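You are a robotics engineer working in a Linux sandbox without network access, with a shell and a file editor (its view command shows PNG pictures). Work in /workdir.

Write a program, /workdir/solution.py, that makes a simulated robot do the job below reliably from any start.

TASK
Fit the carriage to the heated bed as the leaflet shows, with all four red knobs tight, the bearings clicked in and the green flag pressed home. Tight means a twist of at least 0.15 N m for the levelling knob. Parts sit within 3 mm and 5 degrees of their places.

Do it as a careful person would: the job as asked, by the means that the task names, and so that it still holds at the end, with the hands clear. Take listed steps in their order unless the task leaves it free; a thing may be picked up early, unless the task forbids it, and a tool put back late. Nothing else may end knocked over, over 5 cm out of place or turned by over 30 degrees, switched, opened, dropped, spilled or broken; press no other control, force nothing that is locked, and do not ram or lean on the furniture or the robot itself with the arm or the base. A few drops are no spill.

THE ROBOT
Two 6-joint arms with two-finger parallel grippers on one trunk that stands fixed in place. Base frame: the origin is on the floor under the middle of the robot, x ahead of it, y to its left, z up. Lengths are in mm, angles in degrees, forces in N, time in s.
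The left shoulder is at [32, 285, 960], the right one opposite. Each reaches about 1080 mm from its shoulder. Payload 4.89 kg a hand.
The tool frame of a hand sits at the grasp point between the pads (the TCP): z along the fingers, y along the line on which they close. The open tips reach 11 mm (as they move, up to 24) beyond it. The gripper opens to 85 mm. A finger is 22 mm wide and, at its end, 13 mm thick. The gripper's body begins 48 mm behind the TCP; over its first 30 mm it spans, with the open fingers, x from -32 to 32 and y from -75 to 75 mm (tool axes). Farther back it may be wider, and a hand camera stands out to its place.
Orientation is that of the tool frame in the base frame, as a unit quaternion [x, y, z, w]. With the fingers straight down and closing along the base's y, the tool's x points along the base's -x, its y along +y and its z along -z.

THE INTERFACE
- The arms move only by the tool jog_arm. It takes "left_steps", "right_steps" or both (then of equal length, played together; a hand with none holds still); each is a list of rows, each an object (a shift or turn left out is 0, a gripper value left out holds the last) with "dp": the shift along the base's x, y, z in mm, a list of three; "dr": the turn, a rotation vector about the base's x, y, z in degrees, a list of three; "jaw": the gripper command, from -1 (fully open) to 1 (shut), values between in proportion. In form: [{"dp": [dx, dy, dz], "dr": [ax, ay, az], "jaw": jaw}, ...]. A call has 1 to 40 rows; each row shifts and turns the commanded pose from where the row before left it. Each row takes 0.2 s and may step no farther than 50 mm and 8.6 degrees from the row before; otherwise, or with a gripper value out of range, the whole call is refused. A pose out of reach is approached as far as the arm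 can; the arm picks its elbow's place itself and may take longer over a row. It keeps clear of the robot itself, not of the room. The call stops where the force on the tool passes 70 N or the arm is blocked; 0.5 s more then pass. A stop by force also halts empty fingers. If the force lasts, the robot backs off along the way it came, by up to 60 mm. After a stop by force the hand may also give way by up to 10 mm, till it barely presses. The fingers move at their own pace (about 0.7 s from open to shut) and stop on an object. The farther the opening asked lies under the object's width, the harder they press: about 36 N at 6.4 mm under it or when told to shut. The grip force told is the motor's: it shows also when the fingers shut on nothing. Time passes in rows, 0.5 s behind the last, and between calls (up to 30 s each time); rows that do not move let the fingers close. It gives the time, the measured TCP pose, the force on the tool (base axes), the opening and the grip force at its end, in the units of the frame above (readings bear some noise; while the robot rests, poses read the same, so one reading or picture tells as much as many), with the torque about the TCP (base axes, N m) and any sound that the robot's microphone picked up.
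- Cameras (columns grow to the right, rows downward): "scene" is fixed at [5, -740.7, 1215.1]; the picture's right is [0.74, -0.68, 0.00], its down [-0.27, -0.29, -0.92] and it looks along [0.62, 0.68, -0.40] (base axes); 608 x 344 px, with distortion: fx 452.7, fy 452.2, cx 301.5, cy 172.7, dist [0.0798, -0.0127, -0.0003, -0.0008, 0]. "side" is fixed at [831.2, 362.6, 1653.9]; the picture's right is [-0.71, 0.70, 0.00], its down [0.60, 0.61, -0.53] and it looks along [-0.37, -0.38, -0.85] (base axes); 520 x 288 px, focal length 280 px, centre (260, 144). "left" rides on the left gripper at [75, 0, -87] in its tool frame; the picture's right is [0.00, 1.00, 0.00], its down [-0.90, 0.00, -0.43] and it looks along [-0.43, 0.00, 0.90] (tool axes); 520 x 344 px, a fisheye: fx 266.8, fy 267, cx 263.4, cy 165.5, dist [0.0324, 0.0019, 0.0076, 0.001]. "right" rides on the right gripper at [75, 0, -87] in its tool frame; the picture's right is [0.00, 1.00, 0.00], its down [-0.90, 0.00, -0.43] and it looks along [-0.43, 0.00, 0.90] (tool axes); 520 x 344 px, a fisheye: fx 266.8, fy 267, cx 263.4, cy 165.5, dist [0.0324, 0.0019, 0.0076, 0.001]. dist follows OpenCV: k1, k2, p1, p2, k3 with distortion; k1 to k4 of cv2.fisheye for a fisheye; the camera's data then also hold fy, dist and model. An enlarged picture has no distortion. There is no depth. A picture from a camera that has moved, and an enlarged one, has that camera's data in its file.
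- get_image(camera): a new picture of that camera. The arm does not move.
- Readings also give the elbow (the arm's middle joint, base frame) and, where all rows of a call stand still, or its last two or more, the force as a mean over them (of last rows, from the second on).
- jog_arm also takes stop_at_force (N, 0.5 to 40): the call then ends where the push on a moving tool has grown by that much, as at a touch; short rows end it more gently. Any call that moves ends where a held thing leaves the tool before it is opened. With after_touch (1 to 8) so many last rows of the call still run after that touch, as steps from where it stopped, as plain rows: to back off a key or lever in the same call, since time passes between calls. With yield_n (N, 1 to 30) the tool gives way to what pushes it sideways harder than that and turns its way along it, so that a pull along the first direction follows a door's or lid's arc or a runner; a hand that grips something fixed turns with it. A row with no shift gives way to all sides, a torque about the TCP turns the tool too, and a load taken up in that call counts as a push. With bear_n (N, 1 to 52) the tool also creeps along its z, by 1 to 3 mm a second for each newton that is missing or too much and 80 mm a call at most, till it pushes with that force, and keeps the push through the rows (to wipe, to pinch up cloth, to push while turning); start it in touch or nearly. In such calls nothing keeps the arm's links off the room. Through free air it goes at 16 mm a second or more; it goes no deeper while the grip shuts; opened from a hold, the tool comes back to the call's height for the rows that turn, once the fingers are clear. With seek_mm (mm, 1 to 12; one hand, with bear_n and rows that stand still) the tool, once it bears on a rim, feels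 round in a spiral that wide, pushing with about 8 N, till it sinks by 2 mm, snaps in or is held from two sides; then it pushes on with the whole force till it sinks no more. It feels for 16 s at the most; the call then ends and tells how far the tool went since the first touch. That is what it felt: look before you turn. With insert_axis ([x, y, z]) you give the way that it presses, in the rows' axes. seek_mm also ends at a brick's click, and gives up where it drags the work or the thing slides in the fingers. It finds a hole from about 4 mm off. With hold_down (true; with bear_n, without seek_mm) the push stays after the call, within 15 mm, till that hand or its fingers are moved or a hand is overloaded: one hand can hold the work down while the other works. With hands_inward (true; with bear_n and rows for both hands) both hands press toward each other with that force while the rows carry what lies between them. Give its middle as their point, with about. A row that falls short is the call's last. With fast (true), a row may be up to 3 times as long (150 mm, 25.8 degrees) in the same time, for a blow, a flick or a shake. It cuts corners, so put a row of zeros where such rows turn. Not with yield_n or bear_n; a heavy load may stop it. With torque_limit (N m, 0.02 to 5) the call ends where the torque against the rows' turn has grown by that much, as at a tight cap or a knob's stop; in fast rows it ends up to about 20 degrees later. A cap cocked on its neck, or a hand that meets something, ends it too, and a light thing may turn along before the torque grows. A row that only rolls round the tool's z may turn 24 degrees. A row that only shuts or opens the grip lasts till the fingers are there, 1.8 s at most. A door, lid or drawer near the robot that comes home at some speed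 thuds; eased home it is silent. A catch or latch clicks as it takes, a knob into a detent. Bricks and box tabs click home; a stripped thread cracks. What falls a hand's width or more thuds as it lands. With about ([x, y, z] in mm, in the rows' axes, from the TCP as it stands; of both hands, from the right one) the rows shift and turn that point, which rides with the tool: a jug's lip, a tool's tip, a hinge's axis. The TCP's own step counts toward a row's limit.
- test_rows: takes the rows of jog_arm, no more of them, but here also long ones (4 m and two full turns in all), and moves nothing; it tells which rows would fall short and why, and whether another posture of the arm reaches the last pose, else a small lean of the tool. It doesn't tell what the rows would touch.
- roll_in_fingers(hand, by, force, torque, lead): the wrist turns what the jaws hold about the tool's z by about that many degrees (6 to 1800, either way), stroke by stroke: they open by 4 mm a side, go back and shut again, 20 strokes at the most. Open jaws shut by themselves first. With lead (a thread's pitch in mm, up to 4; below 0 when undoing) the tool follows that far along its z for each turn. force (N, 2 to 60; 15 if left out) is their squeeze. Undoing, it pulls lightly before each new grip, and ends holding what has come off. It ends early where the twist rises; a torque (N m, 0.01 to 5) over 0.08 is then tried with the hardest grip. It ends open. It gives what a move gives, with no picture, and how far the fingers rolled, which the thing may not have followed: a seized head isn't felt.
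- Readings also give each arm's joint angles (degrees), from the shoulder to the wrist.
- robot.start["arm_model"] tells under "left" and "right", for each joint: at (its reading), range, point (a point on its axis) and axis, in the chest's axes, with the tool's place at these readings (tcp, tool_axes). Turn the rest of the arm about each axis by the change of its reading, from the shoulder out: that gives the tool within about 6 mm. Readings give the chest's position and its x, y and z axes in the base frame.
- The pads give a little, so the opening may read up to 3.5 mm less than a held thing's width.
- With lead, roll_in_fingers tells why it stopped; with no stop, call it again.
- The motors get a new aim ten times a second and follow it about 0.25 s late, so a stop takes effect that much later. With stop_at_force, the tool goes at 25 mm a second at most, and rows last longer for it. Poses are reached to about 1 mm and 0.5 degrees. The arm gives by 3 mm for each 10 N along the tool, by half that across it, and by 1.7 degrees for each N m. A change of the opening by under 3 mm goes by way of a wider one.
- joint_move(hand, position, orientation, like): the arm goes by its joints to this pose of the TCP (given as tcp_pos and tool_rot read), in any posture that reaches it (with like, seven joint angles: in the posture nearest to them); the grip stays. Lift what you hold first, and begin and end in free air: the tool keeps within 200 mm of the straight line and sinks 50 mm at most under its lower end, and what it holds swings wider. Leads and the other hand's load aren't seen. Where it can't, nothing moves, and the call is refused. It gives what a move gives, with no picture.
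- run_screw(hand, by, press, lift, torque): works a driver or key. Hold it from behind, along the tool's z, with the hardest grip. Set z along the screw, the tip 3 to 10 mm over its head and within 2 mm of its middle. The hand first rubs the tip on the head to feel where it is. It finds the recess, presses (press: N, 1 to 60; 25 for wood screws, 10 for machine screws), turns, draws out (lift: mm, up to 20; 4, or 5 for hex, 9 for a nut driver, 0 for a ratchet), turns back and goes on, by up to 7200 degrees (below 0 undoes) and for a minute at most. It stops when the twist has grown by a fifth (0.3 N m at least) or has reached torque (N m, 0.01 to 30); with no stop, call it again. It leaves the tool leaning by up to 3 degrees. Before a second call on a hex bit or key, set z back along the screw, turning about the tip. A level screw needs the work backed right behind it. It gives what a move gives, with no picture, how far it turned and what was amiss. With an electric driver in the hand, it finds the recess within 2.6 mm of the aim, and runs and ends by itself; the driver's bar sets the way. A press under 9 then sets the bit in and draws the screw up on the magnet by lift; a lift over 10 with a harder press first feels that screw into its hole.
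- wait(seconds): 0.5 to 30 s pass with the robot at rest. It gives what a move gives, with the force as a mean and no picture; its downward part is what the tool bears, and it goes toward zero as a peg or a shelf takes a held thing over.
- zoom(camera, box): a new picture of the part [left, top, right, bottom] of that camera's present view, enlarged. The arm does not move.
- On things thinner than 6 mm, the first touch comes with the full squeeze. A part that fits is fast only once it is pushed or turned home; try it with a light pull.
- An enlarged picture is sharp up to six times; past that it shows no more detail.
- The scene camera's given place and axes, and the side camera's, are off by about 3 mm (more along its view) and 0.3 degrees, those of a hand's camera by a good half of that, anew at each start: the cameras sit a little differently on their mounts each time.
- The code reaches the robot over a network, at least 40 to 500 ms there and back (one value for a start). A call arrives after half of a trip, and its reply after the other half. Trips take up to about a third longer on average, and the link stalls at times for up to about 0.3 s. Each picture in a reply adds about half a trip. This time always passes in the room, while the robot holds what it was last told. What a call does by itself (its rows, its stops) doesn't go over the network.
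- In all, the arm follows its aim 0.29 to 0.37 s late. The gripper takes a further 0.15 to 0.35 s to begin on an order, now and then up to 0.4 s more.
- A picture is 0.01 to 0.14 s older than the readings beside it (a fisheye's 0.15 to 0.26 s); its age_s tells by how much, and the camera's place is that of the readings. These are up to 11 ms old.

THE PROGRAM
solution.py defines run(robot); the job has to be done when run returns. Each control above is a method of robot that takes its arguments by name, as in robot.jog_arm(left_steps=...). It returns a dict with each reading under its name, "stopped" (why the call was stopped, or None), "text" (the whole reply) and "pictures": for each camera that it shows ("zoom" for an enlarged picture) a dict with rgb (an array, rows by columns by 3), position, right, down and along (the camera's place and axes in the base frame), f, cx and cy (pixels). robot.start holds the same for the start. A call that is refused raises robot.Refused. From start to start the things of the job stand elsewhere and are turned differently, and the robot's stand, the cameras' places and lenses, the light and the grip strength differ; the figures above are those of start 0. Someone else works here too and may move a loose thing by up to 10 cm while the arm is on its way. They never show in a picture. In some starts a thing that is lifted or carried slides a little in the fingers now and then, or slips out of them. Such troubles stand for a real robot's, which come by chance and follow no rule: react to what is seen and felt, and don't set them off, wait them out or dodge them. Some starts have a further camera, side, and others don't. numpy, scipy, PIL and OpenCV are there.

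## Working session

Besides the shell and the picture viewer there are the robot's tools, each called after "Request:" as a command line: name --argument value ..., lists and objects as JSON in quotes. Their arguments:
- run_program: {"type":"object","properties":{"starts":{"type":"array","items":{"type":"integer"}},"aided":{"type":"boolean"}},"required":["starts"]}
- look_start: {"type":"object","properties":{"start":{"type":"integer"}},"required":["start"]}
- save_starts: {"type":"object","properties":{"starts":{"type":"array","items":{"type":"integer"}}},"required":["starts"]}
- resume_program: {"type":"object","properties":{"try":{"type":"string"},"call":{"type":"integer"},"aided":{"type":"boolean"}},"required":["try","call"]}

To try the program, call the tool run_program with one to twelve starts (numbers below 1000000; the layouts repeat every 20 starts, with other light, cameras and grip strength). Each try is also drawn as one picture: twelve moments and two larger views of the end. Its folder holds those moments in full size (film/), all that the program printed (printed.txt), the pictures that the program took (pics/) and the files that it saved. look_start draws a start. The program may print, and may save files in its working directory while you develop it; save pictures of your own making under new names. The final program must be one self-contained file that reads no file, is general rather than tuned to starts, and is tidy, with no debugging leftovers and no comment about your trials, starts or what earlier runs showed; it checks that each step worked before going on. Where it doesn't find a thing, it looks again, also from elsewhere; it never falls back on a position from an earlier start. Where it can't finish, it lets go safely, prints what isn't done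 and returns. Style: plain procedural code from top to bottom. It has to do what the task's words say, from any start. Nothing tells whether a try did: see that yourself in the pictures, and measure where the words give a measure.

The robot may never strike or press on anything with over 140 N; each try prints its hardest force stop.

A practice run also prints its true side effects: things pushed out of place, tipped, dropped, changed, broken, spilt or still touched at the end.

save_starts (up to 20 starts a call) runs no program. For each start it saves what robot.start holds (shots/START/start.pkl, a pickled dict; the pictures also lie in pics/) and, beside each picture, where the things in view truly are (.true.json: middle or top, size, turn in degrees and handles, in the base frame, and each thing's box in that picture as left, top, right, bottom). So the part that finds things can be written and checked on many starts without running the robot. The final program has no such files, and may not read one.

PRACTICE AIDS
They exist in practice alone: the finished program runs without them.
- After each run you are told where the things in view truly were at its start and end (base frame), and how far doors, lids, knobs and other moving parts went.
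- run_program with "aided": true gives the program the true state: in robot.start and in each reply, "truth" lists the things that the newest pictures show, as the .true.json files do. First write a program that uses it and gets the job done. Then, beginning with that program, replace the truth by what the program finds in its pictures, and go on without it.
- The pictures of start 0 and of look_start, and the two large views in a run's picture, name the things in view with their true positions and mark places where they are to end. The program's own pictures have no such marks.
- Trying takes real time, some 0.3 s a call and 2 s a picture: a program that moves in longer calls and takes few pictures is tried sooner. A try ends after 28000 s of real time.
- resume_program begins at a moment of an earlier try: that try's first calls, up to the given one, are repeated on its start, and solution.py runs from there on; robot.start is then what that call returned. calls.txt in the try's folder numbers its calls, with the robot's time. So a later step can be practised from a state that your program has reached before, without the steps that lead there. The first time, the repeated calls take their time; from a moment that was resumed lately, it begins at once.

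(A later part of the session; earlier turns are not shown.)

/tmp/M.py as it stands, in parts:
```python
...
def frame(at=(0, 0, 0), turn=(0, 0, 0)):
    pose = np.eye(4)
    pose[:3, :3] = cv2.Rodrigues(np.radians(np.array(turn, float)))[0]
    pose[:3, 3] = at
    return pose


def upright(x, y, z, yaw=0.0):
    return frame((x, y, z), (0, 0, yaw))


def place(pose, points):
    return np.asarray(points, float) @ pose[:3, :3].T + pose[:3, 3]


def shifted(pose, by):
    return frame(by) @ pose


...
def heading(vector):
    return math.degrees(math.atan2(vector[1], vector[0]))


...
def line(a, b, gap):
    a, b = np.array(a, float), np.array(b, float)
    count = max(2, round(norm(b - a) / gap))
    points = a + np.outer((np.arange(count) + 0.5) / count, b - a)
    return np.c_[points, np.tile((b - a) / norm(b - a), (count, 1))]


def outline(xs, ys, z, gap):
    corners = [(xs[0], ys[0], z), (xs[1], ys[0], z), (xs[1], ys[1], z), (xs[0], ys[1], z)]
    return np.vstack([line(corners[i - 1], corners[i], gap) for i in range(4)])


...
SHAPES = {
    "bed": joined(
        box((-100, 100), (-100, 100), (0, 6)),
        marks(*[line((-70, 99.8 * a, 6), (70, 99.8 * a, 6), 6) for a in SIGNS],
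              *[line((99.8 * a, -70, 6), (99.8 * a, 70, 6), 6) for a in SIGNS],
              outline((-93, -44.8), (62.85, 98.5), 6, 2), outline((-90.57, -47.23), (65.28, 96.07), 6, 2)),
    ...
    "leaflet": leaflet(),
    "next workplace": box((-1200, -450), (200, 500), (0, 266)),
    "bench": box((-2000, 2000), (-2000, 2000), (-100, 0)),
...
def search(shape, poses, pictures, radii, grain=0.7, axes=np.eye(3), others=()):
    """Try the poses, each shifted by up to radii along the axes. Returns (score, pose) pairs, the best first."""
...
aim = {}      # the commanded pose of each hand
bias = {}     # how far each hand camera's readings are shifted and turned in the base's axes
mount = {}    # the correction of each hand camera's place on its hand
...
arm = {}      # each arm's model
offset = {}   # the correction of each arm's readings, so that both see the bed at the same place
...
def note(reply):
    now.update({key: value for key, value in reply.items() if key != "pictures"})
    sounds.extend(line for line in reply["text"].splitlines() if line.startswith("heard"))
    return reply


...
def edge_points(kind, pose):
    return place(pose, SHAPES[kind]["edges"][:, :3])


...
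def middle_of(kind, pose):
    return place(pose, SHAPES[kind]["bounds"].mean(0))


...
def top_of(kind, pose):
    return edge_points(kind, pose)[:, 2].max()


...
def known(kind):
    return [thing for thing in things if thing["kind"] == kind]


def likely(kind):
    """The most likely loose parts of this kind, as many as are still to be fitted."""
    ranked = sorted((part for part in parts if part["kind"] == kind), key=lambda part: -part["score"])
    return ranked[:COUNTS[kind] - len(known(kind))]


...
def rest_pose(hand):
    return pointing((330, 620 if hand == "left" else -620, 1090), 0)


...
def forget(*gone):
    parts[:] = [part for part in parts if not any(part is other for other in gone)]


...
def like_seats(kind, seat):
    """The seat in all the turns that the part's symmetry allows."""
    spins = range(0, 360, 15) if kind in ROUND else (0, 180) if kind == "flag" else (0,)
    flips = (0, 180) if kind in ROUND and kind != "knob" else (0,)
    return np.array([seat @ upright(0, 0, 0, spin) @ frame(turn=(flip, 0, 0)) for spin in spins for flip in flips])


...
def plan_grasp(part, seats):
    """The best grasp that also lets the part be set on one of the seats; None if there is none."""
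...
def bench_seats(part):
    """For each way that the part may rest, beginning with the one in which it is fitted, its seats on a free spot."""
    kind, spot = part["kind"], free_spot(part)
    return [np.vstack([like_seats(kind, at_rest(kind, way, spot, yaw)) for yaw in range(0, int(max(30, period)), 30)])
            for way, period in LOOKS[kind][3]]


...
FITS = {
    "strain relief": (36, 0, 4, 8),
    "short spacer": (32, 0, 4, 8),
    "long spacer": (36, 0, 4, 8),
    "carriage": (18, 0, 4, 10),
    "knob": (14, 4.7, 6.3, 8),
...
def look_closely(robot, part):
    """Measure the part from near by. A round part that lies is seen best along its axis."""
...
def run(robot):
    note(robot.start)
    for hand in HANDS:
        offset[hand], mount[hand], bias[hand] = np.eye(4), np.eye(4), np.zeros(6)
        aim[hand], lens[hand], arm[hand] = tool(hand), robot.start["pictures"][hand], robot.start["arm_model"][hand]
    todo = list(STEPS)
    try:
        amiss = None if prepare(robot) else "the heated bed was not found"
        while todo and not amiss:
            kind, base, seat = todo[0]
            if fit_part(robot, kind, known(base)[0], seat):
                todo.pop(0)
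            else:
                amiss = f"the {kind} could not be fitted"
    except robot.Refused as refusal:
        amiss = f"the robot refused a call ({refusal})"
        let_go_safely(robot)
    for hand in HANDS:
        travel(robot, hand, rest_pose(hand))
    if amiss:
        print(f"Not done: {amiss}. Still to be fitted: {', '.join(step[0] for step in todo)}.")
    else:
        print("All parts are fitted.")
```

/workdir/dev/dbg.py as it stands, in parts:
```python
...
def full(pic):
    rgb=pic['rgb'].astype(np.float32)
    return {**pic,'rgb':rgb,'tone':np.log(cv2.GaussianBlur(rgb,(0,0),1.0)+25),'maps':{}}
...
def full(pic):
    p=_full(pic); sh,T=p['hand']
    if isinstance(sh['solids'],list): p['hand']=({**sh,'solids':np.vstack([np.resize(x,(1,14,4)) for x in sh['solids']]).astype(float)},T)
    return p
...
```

```bash
cd /workdir; cat > /tmp/g1.py <<'E'
import glob,re,collections
rows=[];beds={}
for f in sorted(glob.glob('/workdir/runs/0[23][0-9]_start*/log.txt')):
    run=f.split('/')[-2]
    if run[:3] not in('028','030','031','032','033'): continue
    kind=None; lay=int(run.split('start')[1])%20
    for l in open(f):
        if ' calibrate right [' in l: beds[lay]=l.split()[3]
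        m=re.search(r'locate (.*?) #',l)
        if m: kind=m.group(1)
        m=re.search(r'plan (\w+) cost ([\d.]+) w (\S+) open (\S+) lean (\d+)',l)
        if m: rows.append((float(m.group(2)),kind,lay,run,m.group(1),m.group(3),m.group(4),m.group(5)))
        if 'plan None' in l: rows.append((99,kind,lay,run))
seen=set()
for r in sorted(rows,reverse=True):
    if (r[1],r[2]) not in seen and r[0]>5.5: seen.add((r[1],r[2])); print(r)
for k in sorted(beds): print(k,beds[k])
E
python3 /tmp/g1.py
```

```text
(20.4, 'bearing', 18, '028_start138', 'right', '45.0', '51.0', '20')
(17.0, 'flag', 8, '030_start168', 'left', '10', '21', '32')
(17.0, 'bearing', 9, '032_start169', 'left', '45.0', '56.0', '0')
(13.8, 'bearing', 7, '031_start167', 'left', '15', '26', '21')
(12.2, 'bearing', 8, '032_start208', 'left', '15', '26', '20')
(11.2, 'bearing', 19, '031_start179', 'right', '15', '26', '21')
(11.1, 'bearing', 6, '031_start186', 'left', '45.0', '56.0', '32')
(10.8, 'bearing', 4, '033_start184', 'left', '45.0', '56.0', '32')
(10.8, 'bearing', 0, '031_start160', 'left', '15', '21', '0')
(10.5, 'bearing', 16, '032_start176', 'left', '15', '21', '0')
(10.5, 'bearing', 10, '033_start190', 'left', '15', '26', '8')
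(10.4, 'bearing', 3, '033_start183', 'left', '15', '26', '8')
(10.1, 'bearing', 14, '028_start154', 'left', '15', '26', '8')
(9.8, 'long spacer', 4, '033_start184', 'right', '16', '27', '32')
(9.6, 'bearing', 17, '030_start157', 'left', '15', '26', '20')
(9.6, 'bearing', 1, '033_start181', 'left', '45.0', '56.0', '32')
(9.5, 'bearing', 5, '033_start185', 'left', '15', '26', '20')
(9.1, 'bearing', 12, '033_start192', 'left', '15', '26', '8')
(8.6, 'bearing', 13, '032_start173', 'left', '15', '26', '8')
(8.5, 'short spacer', 5, '028_start145', 'right', '16', '27', '10')
(7.6, 'short spacer', 15, '031_start175', 'right', '16', '27', '10')
(7.6, 'bearing', 15, '030_start155', 'left', '15', '26', '0')
(7.2, 'flag', 9, '030_start149', 'left', '18', '29', '20')
(6.6, 'long spacer', 3, '031_start163', 'right', '16', '27', '20')
(6.3, 'strain relief', 8, '030_start168', 'right', '14', '25', '0')
(6.3, 'strain relief', 7, '031_start167', 'right', '14', '25', '10')
(6.0, 'knob', 19, '033_start199', 'right', '40', '51', '20')
(6.0, 'flag', 7, '033_start207', 'left', '10', '21', '1')
0 [445.0,19.9,740.4][0.1,-0.0,-90.0]
1 [445.0,-29.9,739.9][0.1,-0.0,-90.1]
2 [394.9,69.9,740.0][0.1,0.0,-90.0]
3 [344.8,-29.7,740.2][0.1,0.0,-90.1]
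4 [344.9,-29.8,739.7][0.1,0.0,-90.0]
5 [345.0,-80.0,739.1][0.0,-0.0,-89.9]
6 [647.0,158.9,739.5][0.1,-0.1,-134.9]
7 [445.0,70.0,739.8][0.1,-0.0,-89.9]
8 [576.2,88.4,740.4][0.0,-0.0,-135.1]
9 [445.0,69.8,739.8][0.1,-0.0,-89.9]
10 [444.9,20.2,740.2][0.1,0.0,-90.1]
11 [445.2,20.3,739.5][0.1,0.0,-89.9]
12 [495.0,-30.0,739.9][0.1,0.0,-89.8]
13 [494.8,70.1,739.5][0.1,0.0,-90.0]
14 [395.0,20.2,739.6][0.0,-0.0,-90.0]
15 [395.0,19.8,740.4][0.0,0.0,-89.9]
16 [395.3,19.6,740.3][0.1,0.0,-89.7]
17 [494.8,19.9,740.9][0.0,0.0,-90.0]
18 [395.1,20.1,740.2][0.0,-0.0,-89.9]
19 [395.0,-80.0,740.0][-0.0,0.0,-89.8]
```

```bash
cd /workdir; ls dev /tmp/*.py; ls shots | head -50 | tr '\n' ' '
```

```text
/tmp/M.py
/tmp/M0.py
/tmp/a.py
/tmp/b1.py
/tmp/c.py
/tmp/c1.py
/tmp/c2.py
/tmp/c3.py
/tmp/c4.py
/tmp/d1.py
/tmp/d2.py
/tmp/d3.py
/tmp/d4.py
/tmp/d5.py
/tmp/e1.py
/tmp/e2.py
/tmp/e3.py
/tmp/g1.py
/tmp/h1.py
/tmp/h2.py
/tmp/k.py
/tmp/k2.py
/tmp/k3.py
/tmp/k4.py
/tmp/l.py
/tmp/l2.py
/tmp/l3.py
/tmp/l4.py
/tmp/l5.py
/tmp/l6.py
/tmp/n.py
/tmp/pf.py
/tmp/q.py
/tmp/r.py
/tmp/r1.py
/tmp/r10.py
/tmp/r2.py
/tmp/r3.py
/tmp/r4.py
/tmp/r5.py
/tmp/r6.py
/tmp/r7.py
/tmp/r8.py
/tmp/r9.py
/tmp/reach_all.py
/tmp/s1.py
/tmp/t.py
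/tmp/t2.py
/tmp/tidy1.py
/tmp/tidy2.py

dev:
__pycache__
c0.npy
c1.npy
dbg.py
ed.py
lay.py
lib0.py
m_locate.py
m_reach.py
m_survey.py
mdl.py
meas.py
mk.sh
mont.py
p1_geom.py
p2_fit.py
p3_robot.py
p4_find.py
p5_move.py
p6_grasp.py
p7_fit.py
show.py
st1.pkl
sum.py
t1.pkl
t2.pkl
tail.py
x1.py
x1h.py
x2.py
x3.py
x4.py
x5.py
x6.py
x7.py
0 1 10 11 12 13 14 15 16 17 18 19 2 3 4 5 6 7 8 9 
```

```bash
cd /workdir
cat > dev/synth.py <<'E'
import sys,glob,re,pickle,ast,collections; sys.path[:0]=['/tmp','/workdir/dev']
import M,numpy as np
from numpy.linalg import inv,norm
def load():
    L={}
    for f in sorted(glob.glob('/workdir/runs/0[23][0-9]_start*/log.txt')):
        run=f.split('/')[-2]
        if run[:3] not in('030','031','032','033','028'): continue
        text=open(f).read()
        if 'FAILED' in text and int(run.split('start')[1])%20 in L or text.count(' ok\n')<14: continue
        things=pickle.load(open(f.replace('log.txt','rec.pkl'),'rb'))['things']
        bed=[t['pose'] for t in things if t['kind']=='bench'][0]; B=inv(bed)
        fx={t['kind']:B@t['pose'] for t in things if t['kind'] in('leaflet','rest')}
        parts=[];cur=None
        for l in text.splitlines():
            m=re.search(r'locate (.*?) #.* True (\[.*?\])(\[.*?\])',l)
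            if m and cur is None: cur=(m.group(1),B@M.frame(ast.literal_eval(m.group(2)),ast.literal_eval(m.group(3))))
            if 'TRY' in l and l.endswith('ok'): parts.append(cur); cur=None
        L[int(run.split('start')[1])%20]={'bed':bed,'fx':fx,'parts':parts,'run':run,'clean':'FAILED' not in text}
    return L
if __name__=='__main__':
    L=load(); pickle.dump(L,open('/tmp/L.pkl','wb'))
    import cv2
    im=np.full((1100,1500,3),255,np.uint8); px=lambda p:(int(750+1.8*p[0]),int(750-1.8*p[1]))
    col={'carriage':(200,200,200),'knob':(0,0,255),'strain relief':(0,140,255),'long spacer':(0,200,200),'flag':(0,160,0),'short spacer':(90,90,90),'bearing':(255,0,0)}
    for k,l in L.items():
        print(k,l['run'],l['clean'],{n:(p[:2,3].round().tolist(),round(M.heading(p[:3,0]))) for n,p in l['fx'].items()},[round(M.top_of(kk,p)) for kk,p in l['parts'][10:]])
        for kind,p in l['parts']:
            for q in M.edge_points(kind,p)[::2]: cv2.circle(im,px(q),0,col[kind],-1)
        if 'rest' in l['fx']:
            for q in M.place(l['fx']['rest'],M.outline((-145,145),(-22,22),0,6)[:,:3]): cv2.circle(im,px(q),0,(200,0,200),-1)
        for q in M.place(l['fx']['leaflet'],M.line((-210,0,0),(210,0,0),3)[:,:3]): cv2.circle(im,px(q),0,(0,0,0),-1)
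    for q in M.outline((-112,112),(-112,112),0,1)[:,:3]: cv2.circle(im,px(q),0,(0,0,0),-1)
    cv2.imwrite('/tmp/a.png',im)
E
python3 dev/synth.py
```

```text
18 032_start178 True {'leaflet': ([29.0, 288.0], 1), 'rest': ([-100.0, 234.0], -2)} [15, 15, 15, 36]
19 033_start199 True {'leaflet': ([-40.0, 256.0], -1), 'rest': ([-13.0, 165.0], 1)} [23, 21, 15, 36]
0 033_start180 True {'leaflet': ([34.0, 288.0], 9), 'rest': ([-106.0, 176.0], 0)} [15, 15, 14, 43]
1 031_start161 True {'leaflet': ([67.0, 268.0], 1), 'rest': ([-104.0, 177.0], 0)} [15, 15, 15, 36]
2 033_start182 True {'leaflet': ([-110.0, 264.0], -1), 'rest': ([-104.0, 176.0], 0)} [15, 15, 14, 35]
3 028_start143 True {'leaflet': ([106.0, 264.0], -2), 'rest': ([-104.0, 177.0], 0)} [15, 15, 15, 36]
4 033_start184 True {'leaflet': ([88.0, 271.0], -11), 'rest': ([-117.0, 190.0], 2)} [15, 15, 14, 36]
5 033_start185 True {'leaflet': ([4.0, 290.0], -6), 'rest': ([-102.0, 202.0], 8)} [15, 15, 15, 36]
6 031_start186 True {'leaflet': ([35.0, 281.0], -8), 'rest': ([-105.0, 174.0], 0)} [15, 15, 15, 36]
7 033_start207 True {'leaflet': ([-37.0, 293.0], 5), 'rest': ([-105.0, 176.0], 0)} [21, 15, 14, 41]
8 032_start208 True {'leaflet': ([-27.0, 286.0], -12), 'rest': ([-79.0, 183.0], -1)} [28, 15, 15, 36]
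14 028_start154 False {'leaflet': ([6.0, 292.0], 11), 'rest': ([-104.0, 176.0], 0)} [15, 15, 15, 36]
9 030_start149 True {'leaflet': ([-124.0, 253.0], 0), 'rest': ([-104.0, 177.0], 0)} [15, 15, 15, 36]
10 032_start170 True {'leaflet': ([33.0, 268.0], 5), 'rest': ([-105.0, 175.0], 0)} [15, 15, 15, 36]
11 033_start191 True {'leaflet': ([-80.0, 228.0], 2), 'rest': ([-105.0, 175.0], 0)} [15, 14, 15, 36]
12 033_start192 True {'leaflet': ([24.0, 287.0], 4), 'rest': ([-105.0, 175.0], 0)} [15, 15, 15, 36]
13 032_start173 True {'leaflet': ([-82.0, 278.0], -7), 'rest': ([-105.0, 175.0], 0)} [15, 15, 15, 36]
15 031_start175 True {'leaflet': ([-47.0, 291.0], 1), 'rest': ([-64.0, 226.0], 8)} [23, 23, 15, 36]
16 032_start176 True {'leaflet': ([-31.0, 280.0], 2), 'rest': ([-105.0, 176.0], 0)} [15, 15, 15, 36]
17 030_start157 False {'leaflet': ([68.0, 261.0], 1), 'rest': ([-75.0, 183.0], 5)} [25, 15, 34, 36]
```

View /tmp/a.png

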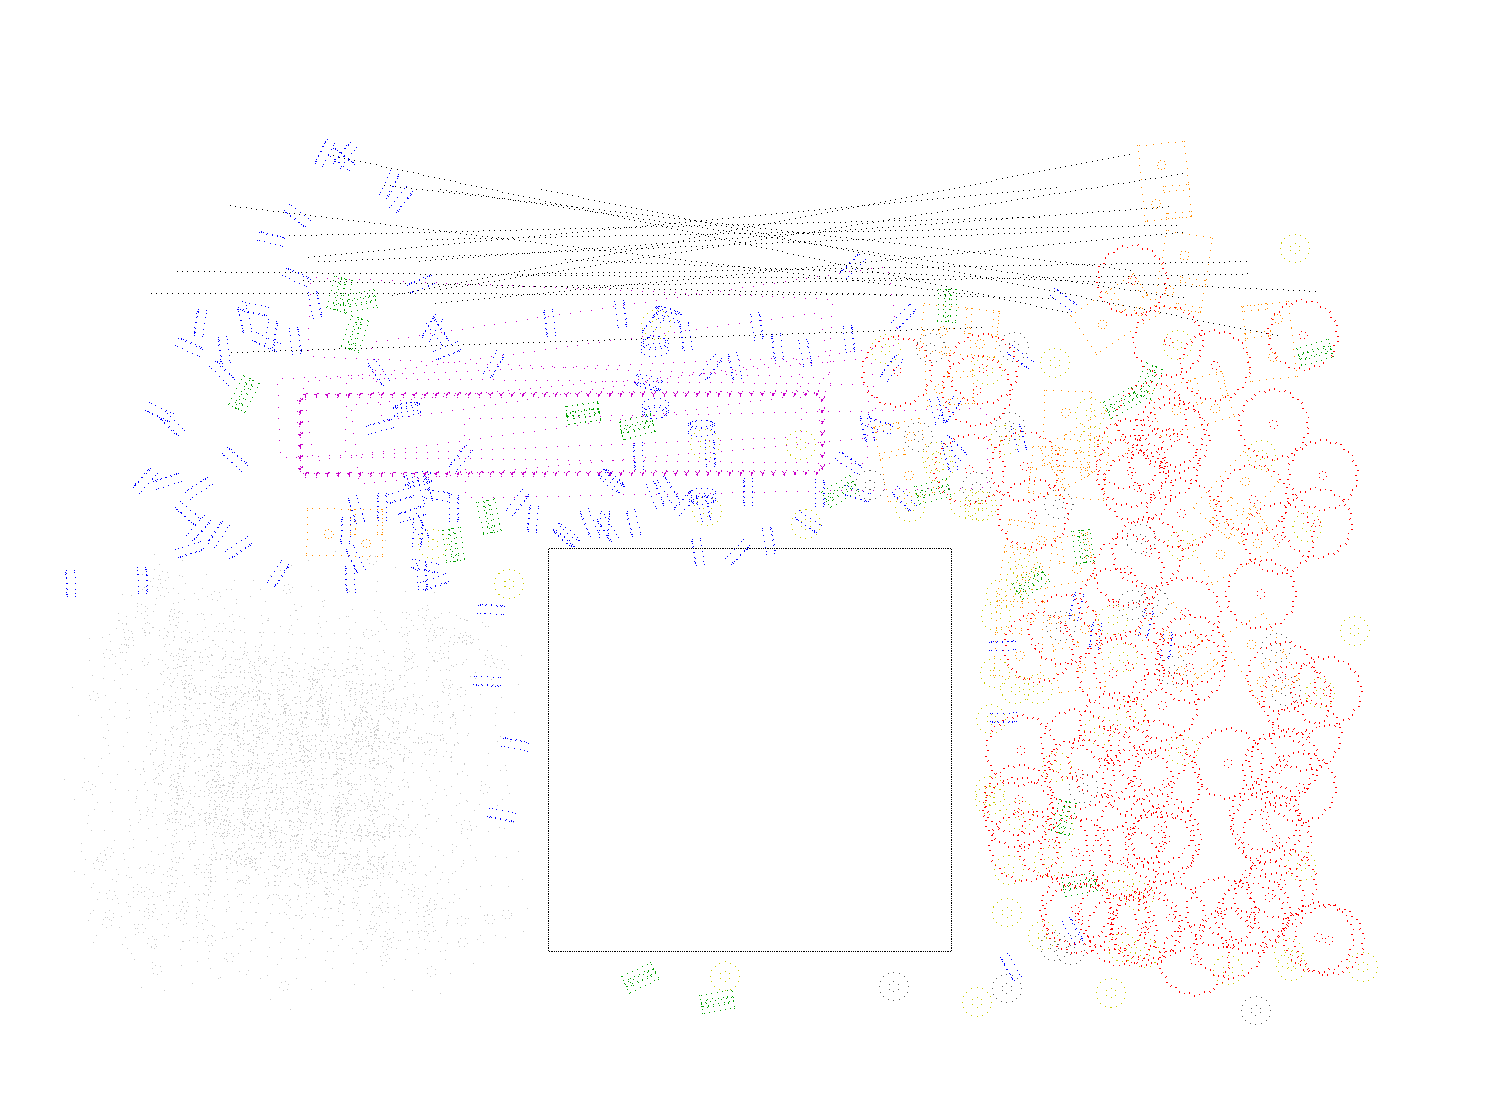

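```bash
cd /workdir; cat > dev/stress.py <<'E'
import sys,pickle,time,math,itertools; sys.path[:0]=['/tmp','/workdir/dev']
import M,numpy as np
from numpy.linalg import inv,norm
L=pickle.load(open('/tmp/L.pkl','rb'))
def setup(lay):
    s=pickle.load(open(f'/workdir/shots/{lay}/start.pkl','rb')); M.note(s)
    for h in M.HANDS:
        M.offset[h],M.mount[h],M.bias[h]=np.eye(4),np.eye(4),np.zeros(6); M.arm[h]=s['arm_model'][h]; M.aim[h]=M.rest_pose(h)
def gap(kind,pose,okind,opose):
    "least distance of the part's edge points from the other's solids"
    pts=M.place(inv(opose),M.edge_points(kind,pose)); pl=M.SHAPES[okind]['solids']
    return (pl[...,:3]@pts.T-pl[...,3:]).max(1).min()
def flat(kind,p): return M.edge_points(kind,p)[:,2].min()<1.5 and M.top_of(kind,p)<{'bearing':16.5,'flag':37.5}.get(kind,99)
def mins():
    out={}
    for k,l in L.items():
        fx=[('bed',np.eye(4))]+list(l['fx'].items())
        for i,(kind,p) in enumerate(l['parts']):
            if not flat(kind,p): continue
            for ok,op in fx: out.setdefault((kind,ok),[]).append(gap(kind,p,ok,op))
            out.setdefault((kind,'part'),[]).append(min(gap(kind,p,ok,op) for j,(ok,op) in enumerate(l['parts']) if j!=i))
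    for k,v in out.items(): print(k,np.sort(v)[:7].round())
def layout(seed):
    r=np.random.default_rng(seed); ks=list(L); lay=ks[r.integers(20)]; l=L[lay]; bed=l['bed']
    fx={'leaflet':L[ks[r.integers(20)]]['fx']['leaflet'],'rest':L[ks[r.integers(20)]]['fx']['rest']}
    if gap('rest',fx['rest'],'leaflet',fx['leaflet'])<5: fx=l['fx']
    parts=[]
    order=[5]+[i for i in range(14) if i!=5]; out={}
    for i in order:
        for _ in range(2000):
            kind,p=L[ks[r.integers(20)]]['parts'][i]
            if not flat(kind,p): continue
            c=M.middle_of(kind,p); j=20 if kind=='carriage' else 35
            p=M.upright(*(c[:2]+r.uniform(-j,j,2)),0,r.uniform(0,360))@M.shifted(p,(-c[0],-c[1],0))
            w=M.middle_of(kind,bed@p)
            if w[0]<200 or min(norm(w[:2]-(32,s*285)) for s in(1,-1))>800: continue
            if gap(kind,p,'bed',np.eye(4))<5 or gap(kind,p,'rest',fx['rest'])<0 or gap(kind,p,'leaflet',fx['leaflet'])<15: continue
            if all(min(gap(kind,p,ok,op),gap(ok,op,kind,p))>(12 if kind not in('bearing','flag') else 5) for ok,op in out.values()): break
        out[i]=(kind,p)
    return lay,bed,fx,[out[i] for i in range(14)]
def can_look(part):
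    got=[]
    M.look_from=lambda robot,hand,pose,point,half: got.append(pose) or 1
    mr,lo=M.measure_rest,M.locate; M.measure_rest=lambda *a:None; M.locate=lambda *a:True
    r=M.look_closely(None,part); M.measure_rest,M.locate=mr,lo
    return r
def start(seed):
    lay,bed,fx,ps=layout(seed); setup(lay)
    M.things[:]=[{'kind':k,'pose':bed} for k in('bench','next workplace','bed')]+[{'kind':k,'pose':bed@p} for k,p in fx.items()]
    M.parts[:]=[{'kind':k,'pose':bed@p,'score':0.5} for k,p in ps]
    return lay,bed
def play(seed,stop=None):
    lay,bed=start(seed); out=[]
    for n,(kind,base,seat) in enumerate(M.STEPS):
        base=M.known(base)[0]; res=[]
        for part in sorted(M.likely(kind),key=lambda p:norm(p['pose'][:3,3]-bed[:3,3])):
            if stop==n: return part,base,seat
            look=can_look(part)
            load=M.plan_grasp(part,M.like_seats(kind,base['pose']@M.shifted(seat,(0,0,M.FITS[kind][1])))); how='direct'
            if not load:
                how='regrasp'
                for seats in M.bench_seats(part): load=load or M.plan_grasp(part,seats)
            res.append((part,look,load and how,load and round(load['cost'],1)))
            if look and load: break
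        part,look,how,cost=res[-1]
        if not look or how!='direct' or cost>15:
            q=inv(bed)@part['pose']
            near=sorted((round(float(gap(kind,part['pose'],t['kind'],t['pose']))),t['kind']) for t in M.things[2:]+M.parts if t is not part)[:3]
            out.append(f"{seed} lay {lay} step {n} {kind} look {look} {how} {cost} at {M.middle_of(kind,q)[:2].round()} yaw {M.heading(q[:3,2 if kind=='bearing' else 0]):.0f} {near}")
        M.forget(part); M.things.append({'kind':kind,'pose':base['pose']@seat})
    return out
if __name__=='__main__':
    if len(sys.argv)==1: mins()
    else:
        from multiprocessing import Pool
        with Pool(2) as P:
            for o in P.imap(play,range(int(sys.argv[1]),int(sys.argv[2]))):
                for l in o: print(l,flush=True)
E
export OMP_NUM_THREADS=1 OPENBLAS_NUM_THREADS=1; python3 dev/stress.py; time timeout 520 python3 dev/stress.py 0 24
```

```text
('strain relief', 'bed') [23. 25. 26. 33. 42. 50. 52.]
('strain relief', 'leaflet') [26. 28. 44. 52. 53. 61. 75.]
('strain relief', 'rest') [19. 40. 52. 55. 90. 96. 96.]
('strain relief', 'part') [15. 20. 20. 22. 24. 25. 28.]
('short spacer', 'bed') [11. 22. 26. 27. 49. 51. 52.]
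('short spacer', 'leaflet') [ 22.  63.  65.  91.  95.  97. 101.]
('short spacer', 'rest') [ 18.  44.  52.  76.  93. 100. 123.]
('short spacer', 'part') [20. 25. 29. 29. 31. 32. 34.]
('long spacer', 'bed') [13. 15. 15. 15. 16. 16. 17.]
('long spacer', 'leaflet') [18. 19. 20. 25. 28. 54. 58.]
('long spacer', 'rest') [18. 21. 26. 30. 30. 31. 31.]
('long spacer', 'part') [20. 21. 21. 22. 22. 23. 25.]
('carriage', 'bed') [10. 18. 20. 20. 33. 34. 34.]
('carriage', 'leaflet') [137. 140. 142. 151. 153. 157. 158.]
('carriage', 'rest') [46. 51. 63. 64. 65. 67. 67.]
('carriage', 'part') [17. 20. 23. 25. 25. 26. 27.]
('knob', 'bed') [20. 23. 24. 25. 27. 28. 29.]
('knob', 'leaflet') [38. 49. 49. 50. 59. 63. 63.]
('knob', 'rest') [ 22.  37.  62.  68.  70.  84. 100.]
('knob', 'part') [15. 18. 23. 24. 24. 24. 26.]
('bearing', 'bed') [ 2.  3.  3.  5.  6.  7. 19.]
('bearing', 'leaflet') [13. 24. 24. 25. 31. 34. 36.]
('bearing', 'rest') [1. 1. 2. 5. 6. 8. 9.]
('bearing', 'part') [17. 18. 19. 21. 23. 23. 24.]
('flag', 'bed') [10. 24. 24. 26. 33. 34. 46.]
('flag', 'leaflet') [19. 24. 29. 65. 65. 78. 80.]
('flag', 'rest') [13. 23. 24. 30. 45. 50. 51.]
('flag', 'part') [20. 20. 21. 24. 26. 28. 31.]
2 lay 13 step 2 long spacer look True direct 15.4 at [ 17. 170.] yaw 51 [(0, 'rest'), (18, 'bearing'), (51, 'bed')]
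3 lay 13 step 11 bearing look True direct 19.7 at [ -5. 221.] yaw -25 [(6, 'rest'), (18, 'leaflet'), (73, 'flag')]
real	6m39.282s
user	12m27.873s
sys	0m0.462s
```

```bash
cd /workdir; mkdir -p /tmp/st && cp /tmp/M.py /tmp/st/M.py; sed "s#sys.path\[:0\]=\['/tmp'#sys.path[:0]=['/tmp/st'#" dev/stress.py > /tmp/st/stress.py; export OMP_NUM_THREADS=1 OPENBLAS_NUM_THREADS=1; nohup python3 /tmp/st/stress.py 24 144 > /tmp/st/out.txt 2>&1 &
sleep 570; cat /tmp/st/out.txt
```

```text
27 lay 18 step 12 bearing look False direct 23.4 at [-231.  331.] yaw 72 [(31, 'leaflet'), (109, 'rest'), (195, 'bed')]
42 lay 19 step 0 strain relief look True None None at [205. 187.] yaw -103 [(5, 'flag'), (26, 'knob'), (62, 'bearing')]
```

```bash
sleep 575; cat /tmp/st/out.txt
```

```text
27 lay 18 step 12 bearing look False direct 23.4 at [-231.  331.] yaw 72 [(31, 'leaflet'), (109, 'rest'), (195, 'bed')]
42 lay 19 step 0 strain relief look True None None at [205. 187.] yaw -103 [(5, 'flag'), (26, 'knob'), (62, 'bearing')]
87 lay 9 step 0 strain relief look True None None at [172. 104.] yaw -87 [(15, 'long spacer'), (45, 'bed'), (61, 'knob')]
93 lay 17 step 0 strain relief look True direct 15.1 at [213. 226.] yaw 15 [(18, 'leaflet'), (39, 'knob'), (43, 'flag')]
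93 lay 17 step 10 bearing look True direct 18.2 at [ 70. 123.] yaw 18 [(7, 'bearing'), (9, 'bed'), (20, 'knob')]
93 lay 17 step 12 bearing look True direct 15.8 at [-208.  327.] yaw 87 [(56, 'leaflet'), (106, 'rest'), (191, 'bed')]
```

```bash
sleep 575; cat /tmp/st/out.txt; pgrep -f stress.py | wc -l
```

```text
27 lay 18 step 12 bearing look False direct 23.4 at [-231.  331.] yaw 72 [(31, 'leaflet'), (109, 'rest'), (195, 'bed')]
42 lay 19 step 0 strain relief look True None None at [205. 187.] yaw -103 [(5, 'flag'), (26, 'knob'), (62, 'bearing')]
87 lay 9 step 0 strain relief look True None None at [172. 104.] yaw -87 [(15, 'long spacer'), (45, 'bed'), (61, 'knob')]
93 lay 17 step 0 strain relief look True direct 15.1 at [213. 226.] yaw 15 [(18, 'leaflet'), (39, 'knob'), (43, 'flag')]
93 lay 17 step 10 bearing look True direct 18.2 at [ 70. 123.] yaw 18 [(7, 'bearing'), (9, 'bed'), (20, 'knob')]
93 lay 17 step 12 bearing look True direct 15.8 at [-208.  327.] yaw 87 [(56, 'leaflet'), (106, 'rest'), (191, 'bed')]
101 lay 4 step 10 bearing look True direct 19.7 at [-109.  139.] yaw -17 [(1, 'rest'), (13, 'bed'), (28, 'knob')]
129 lay 14 step 0 strain relief look True direct 16.4 at [259. 306.] yaw -114 [(23, 'leaflet'), (117, 'knob'), (128, 'knob')]
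133 lay 8 step 0 strain relief look True regrasp 7.3 at [238. 334.] yaw 164 [(18, 'leaflet'), (116, 'flag'), (147, 'rest')]
0
```

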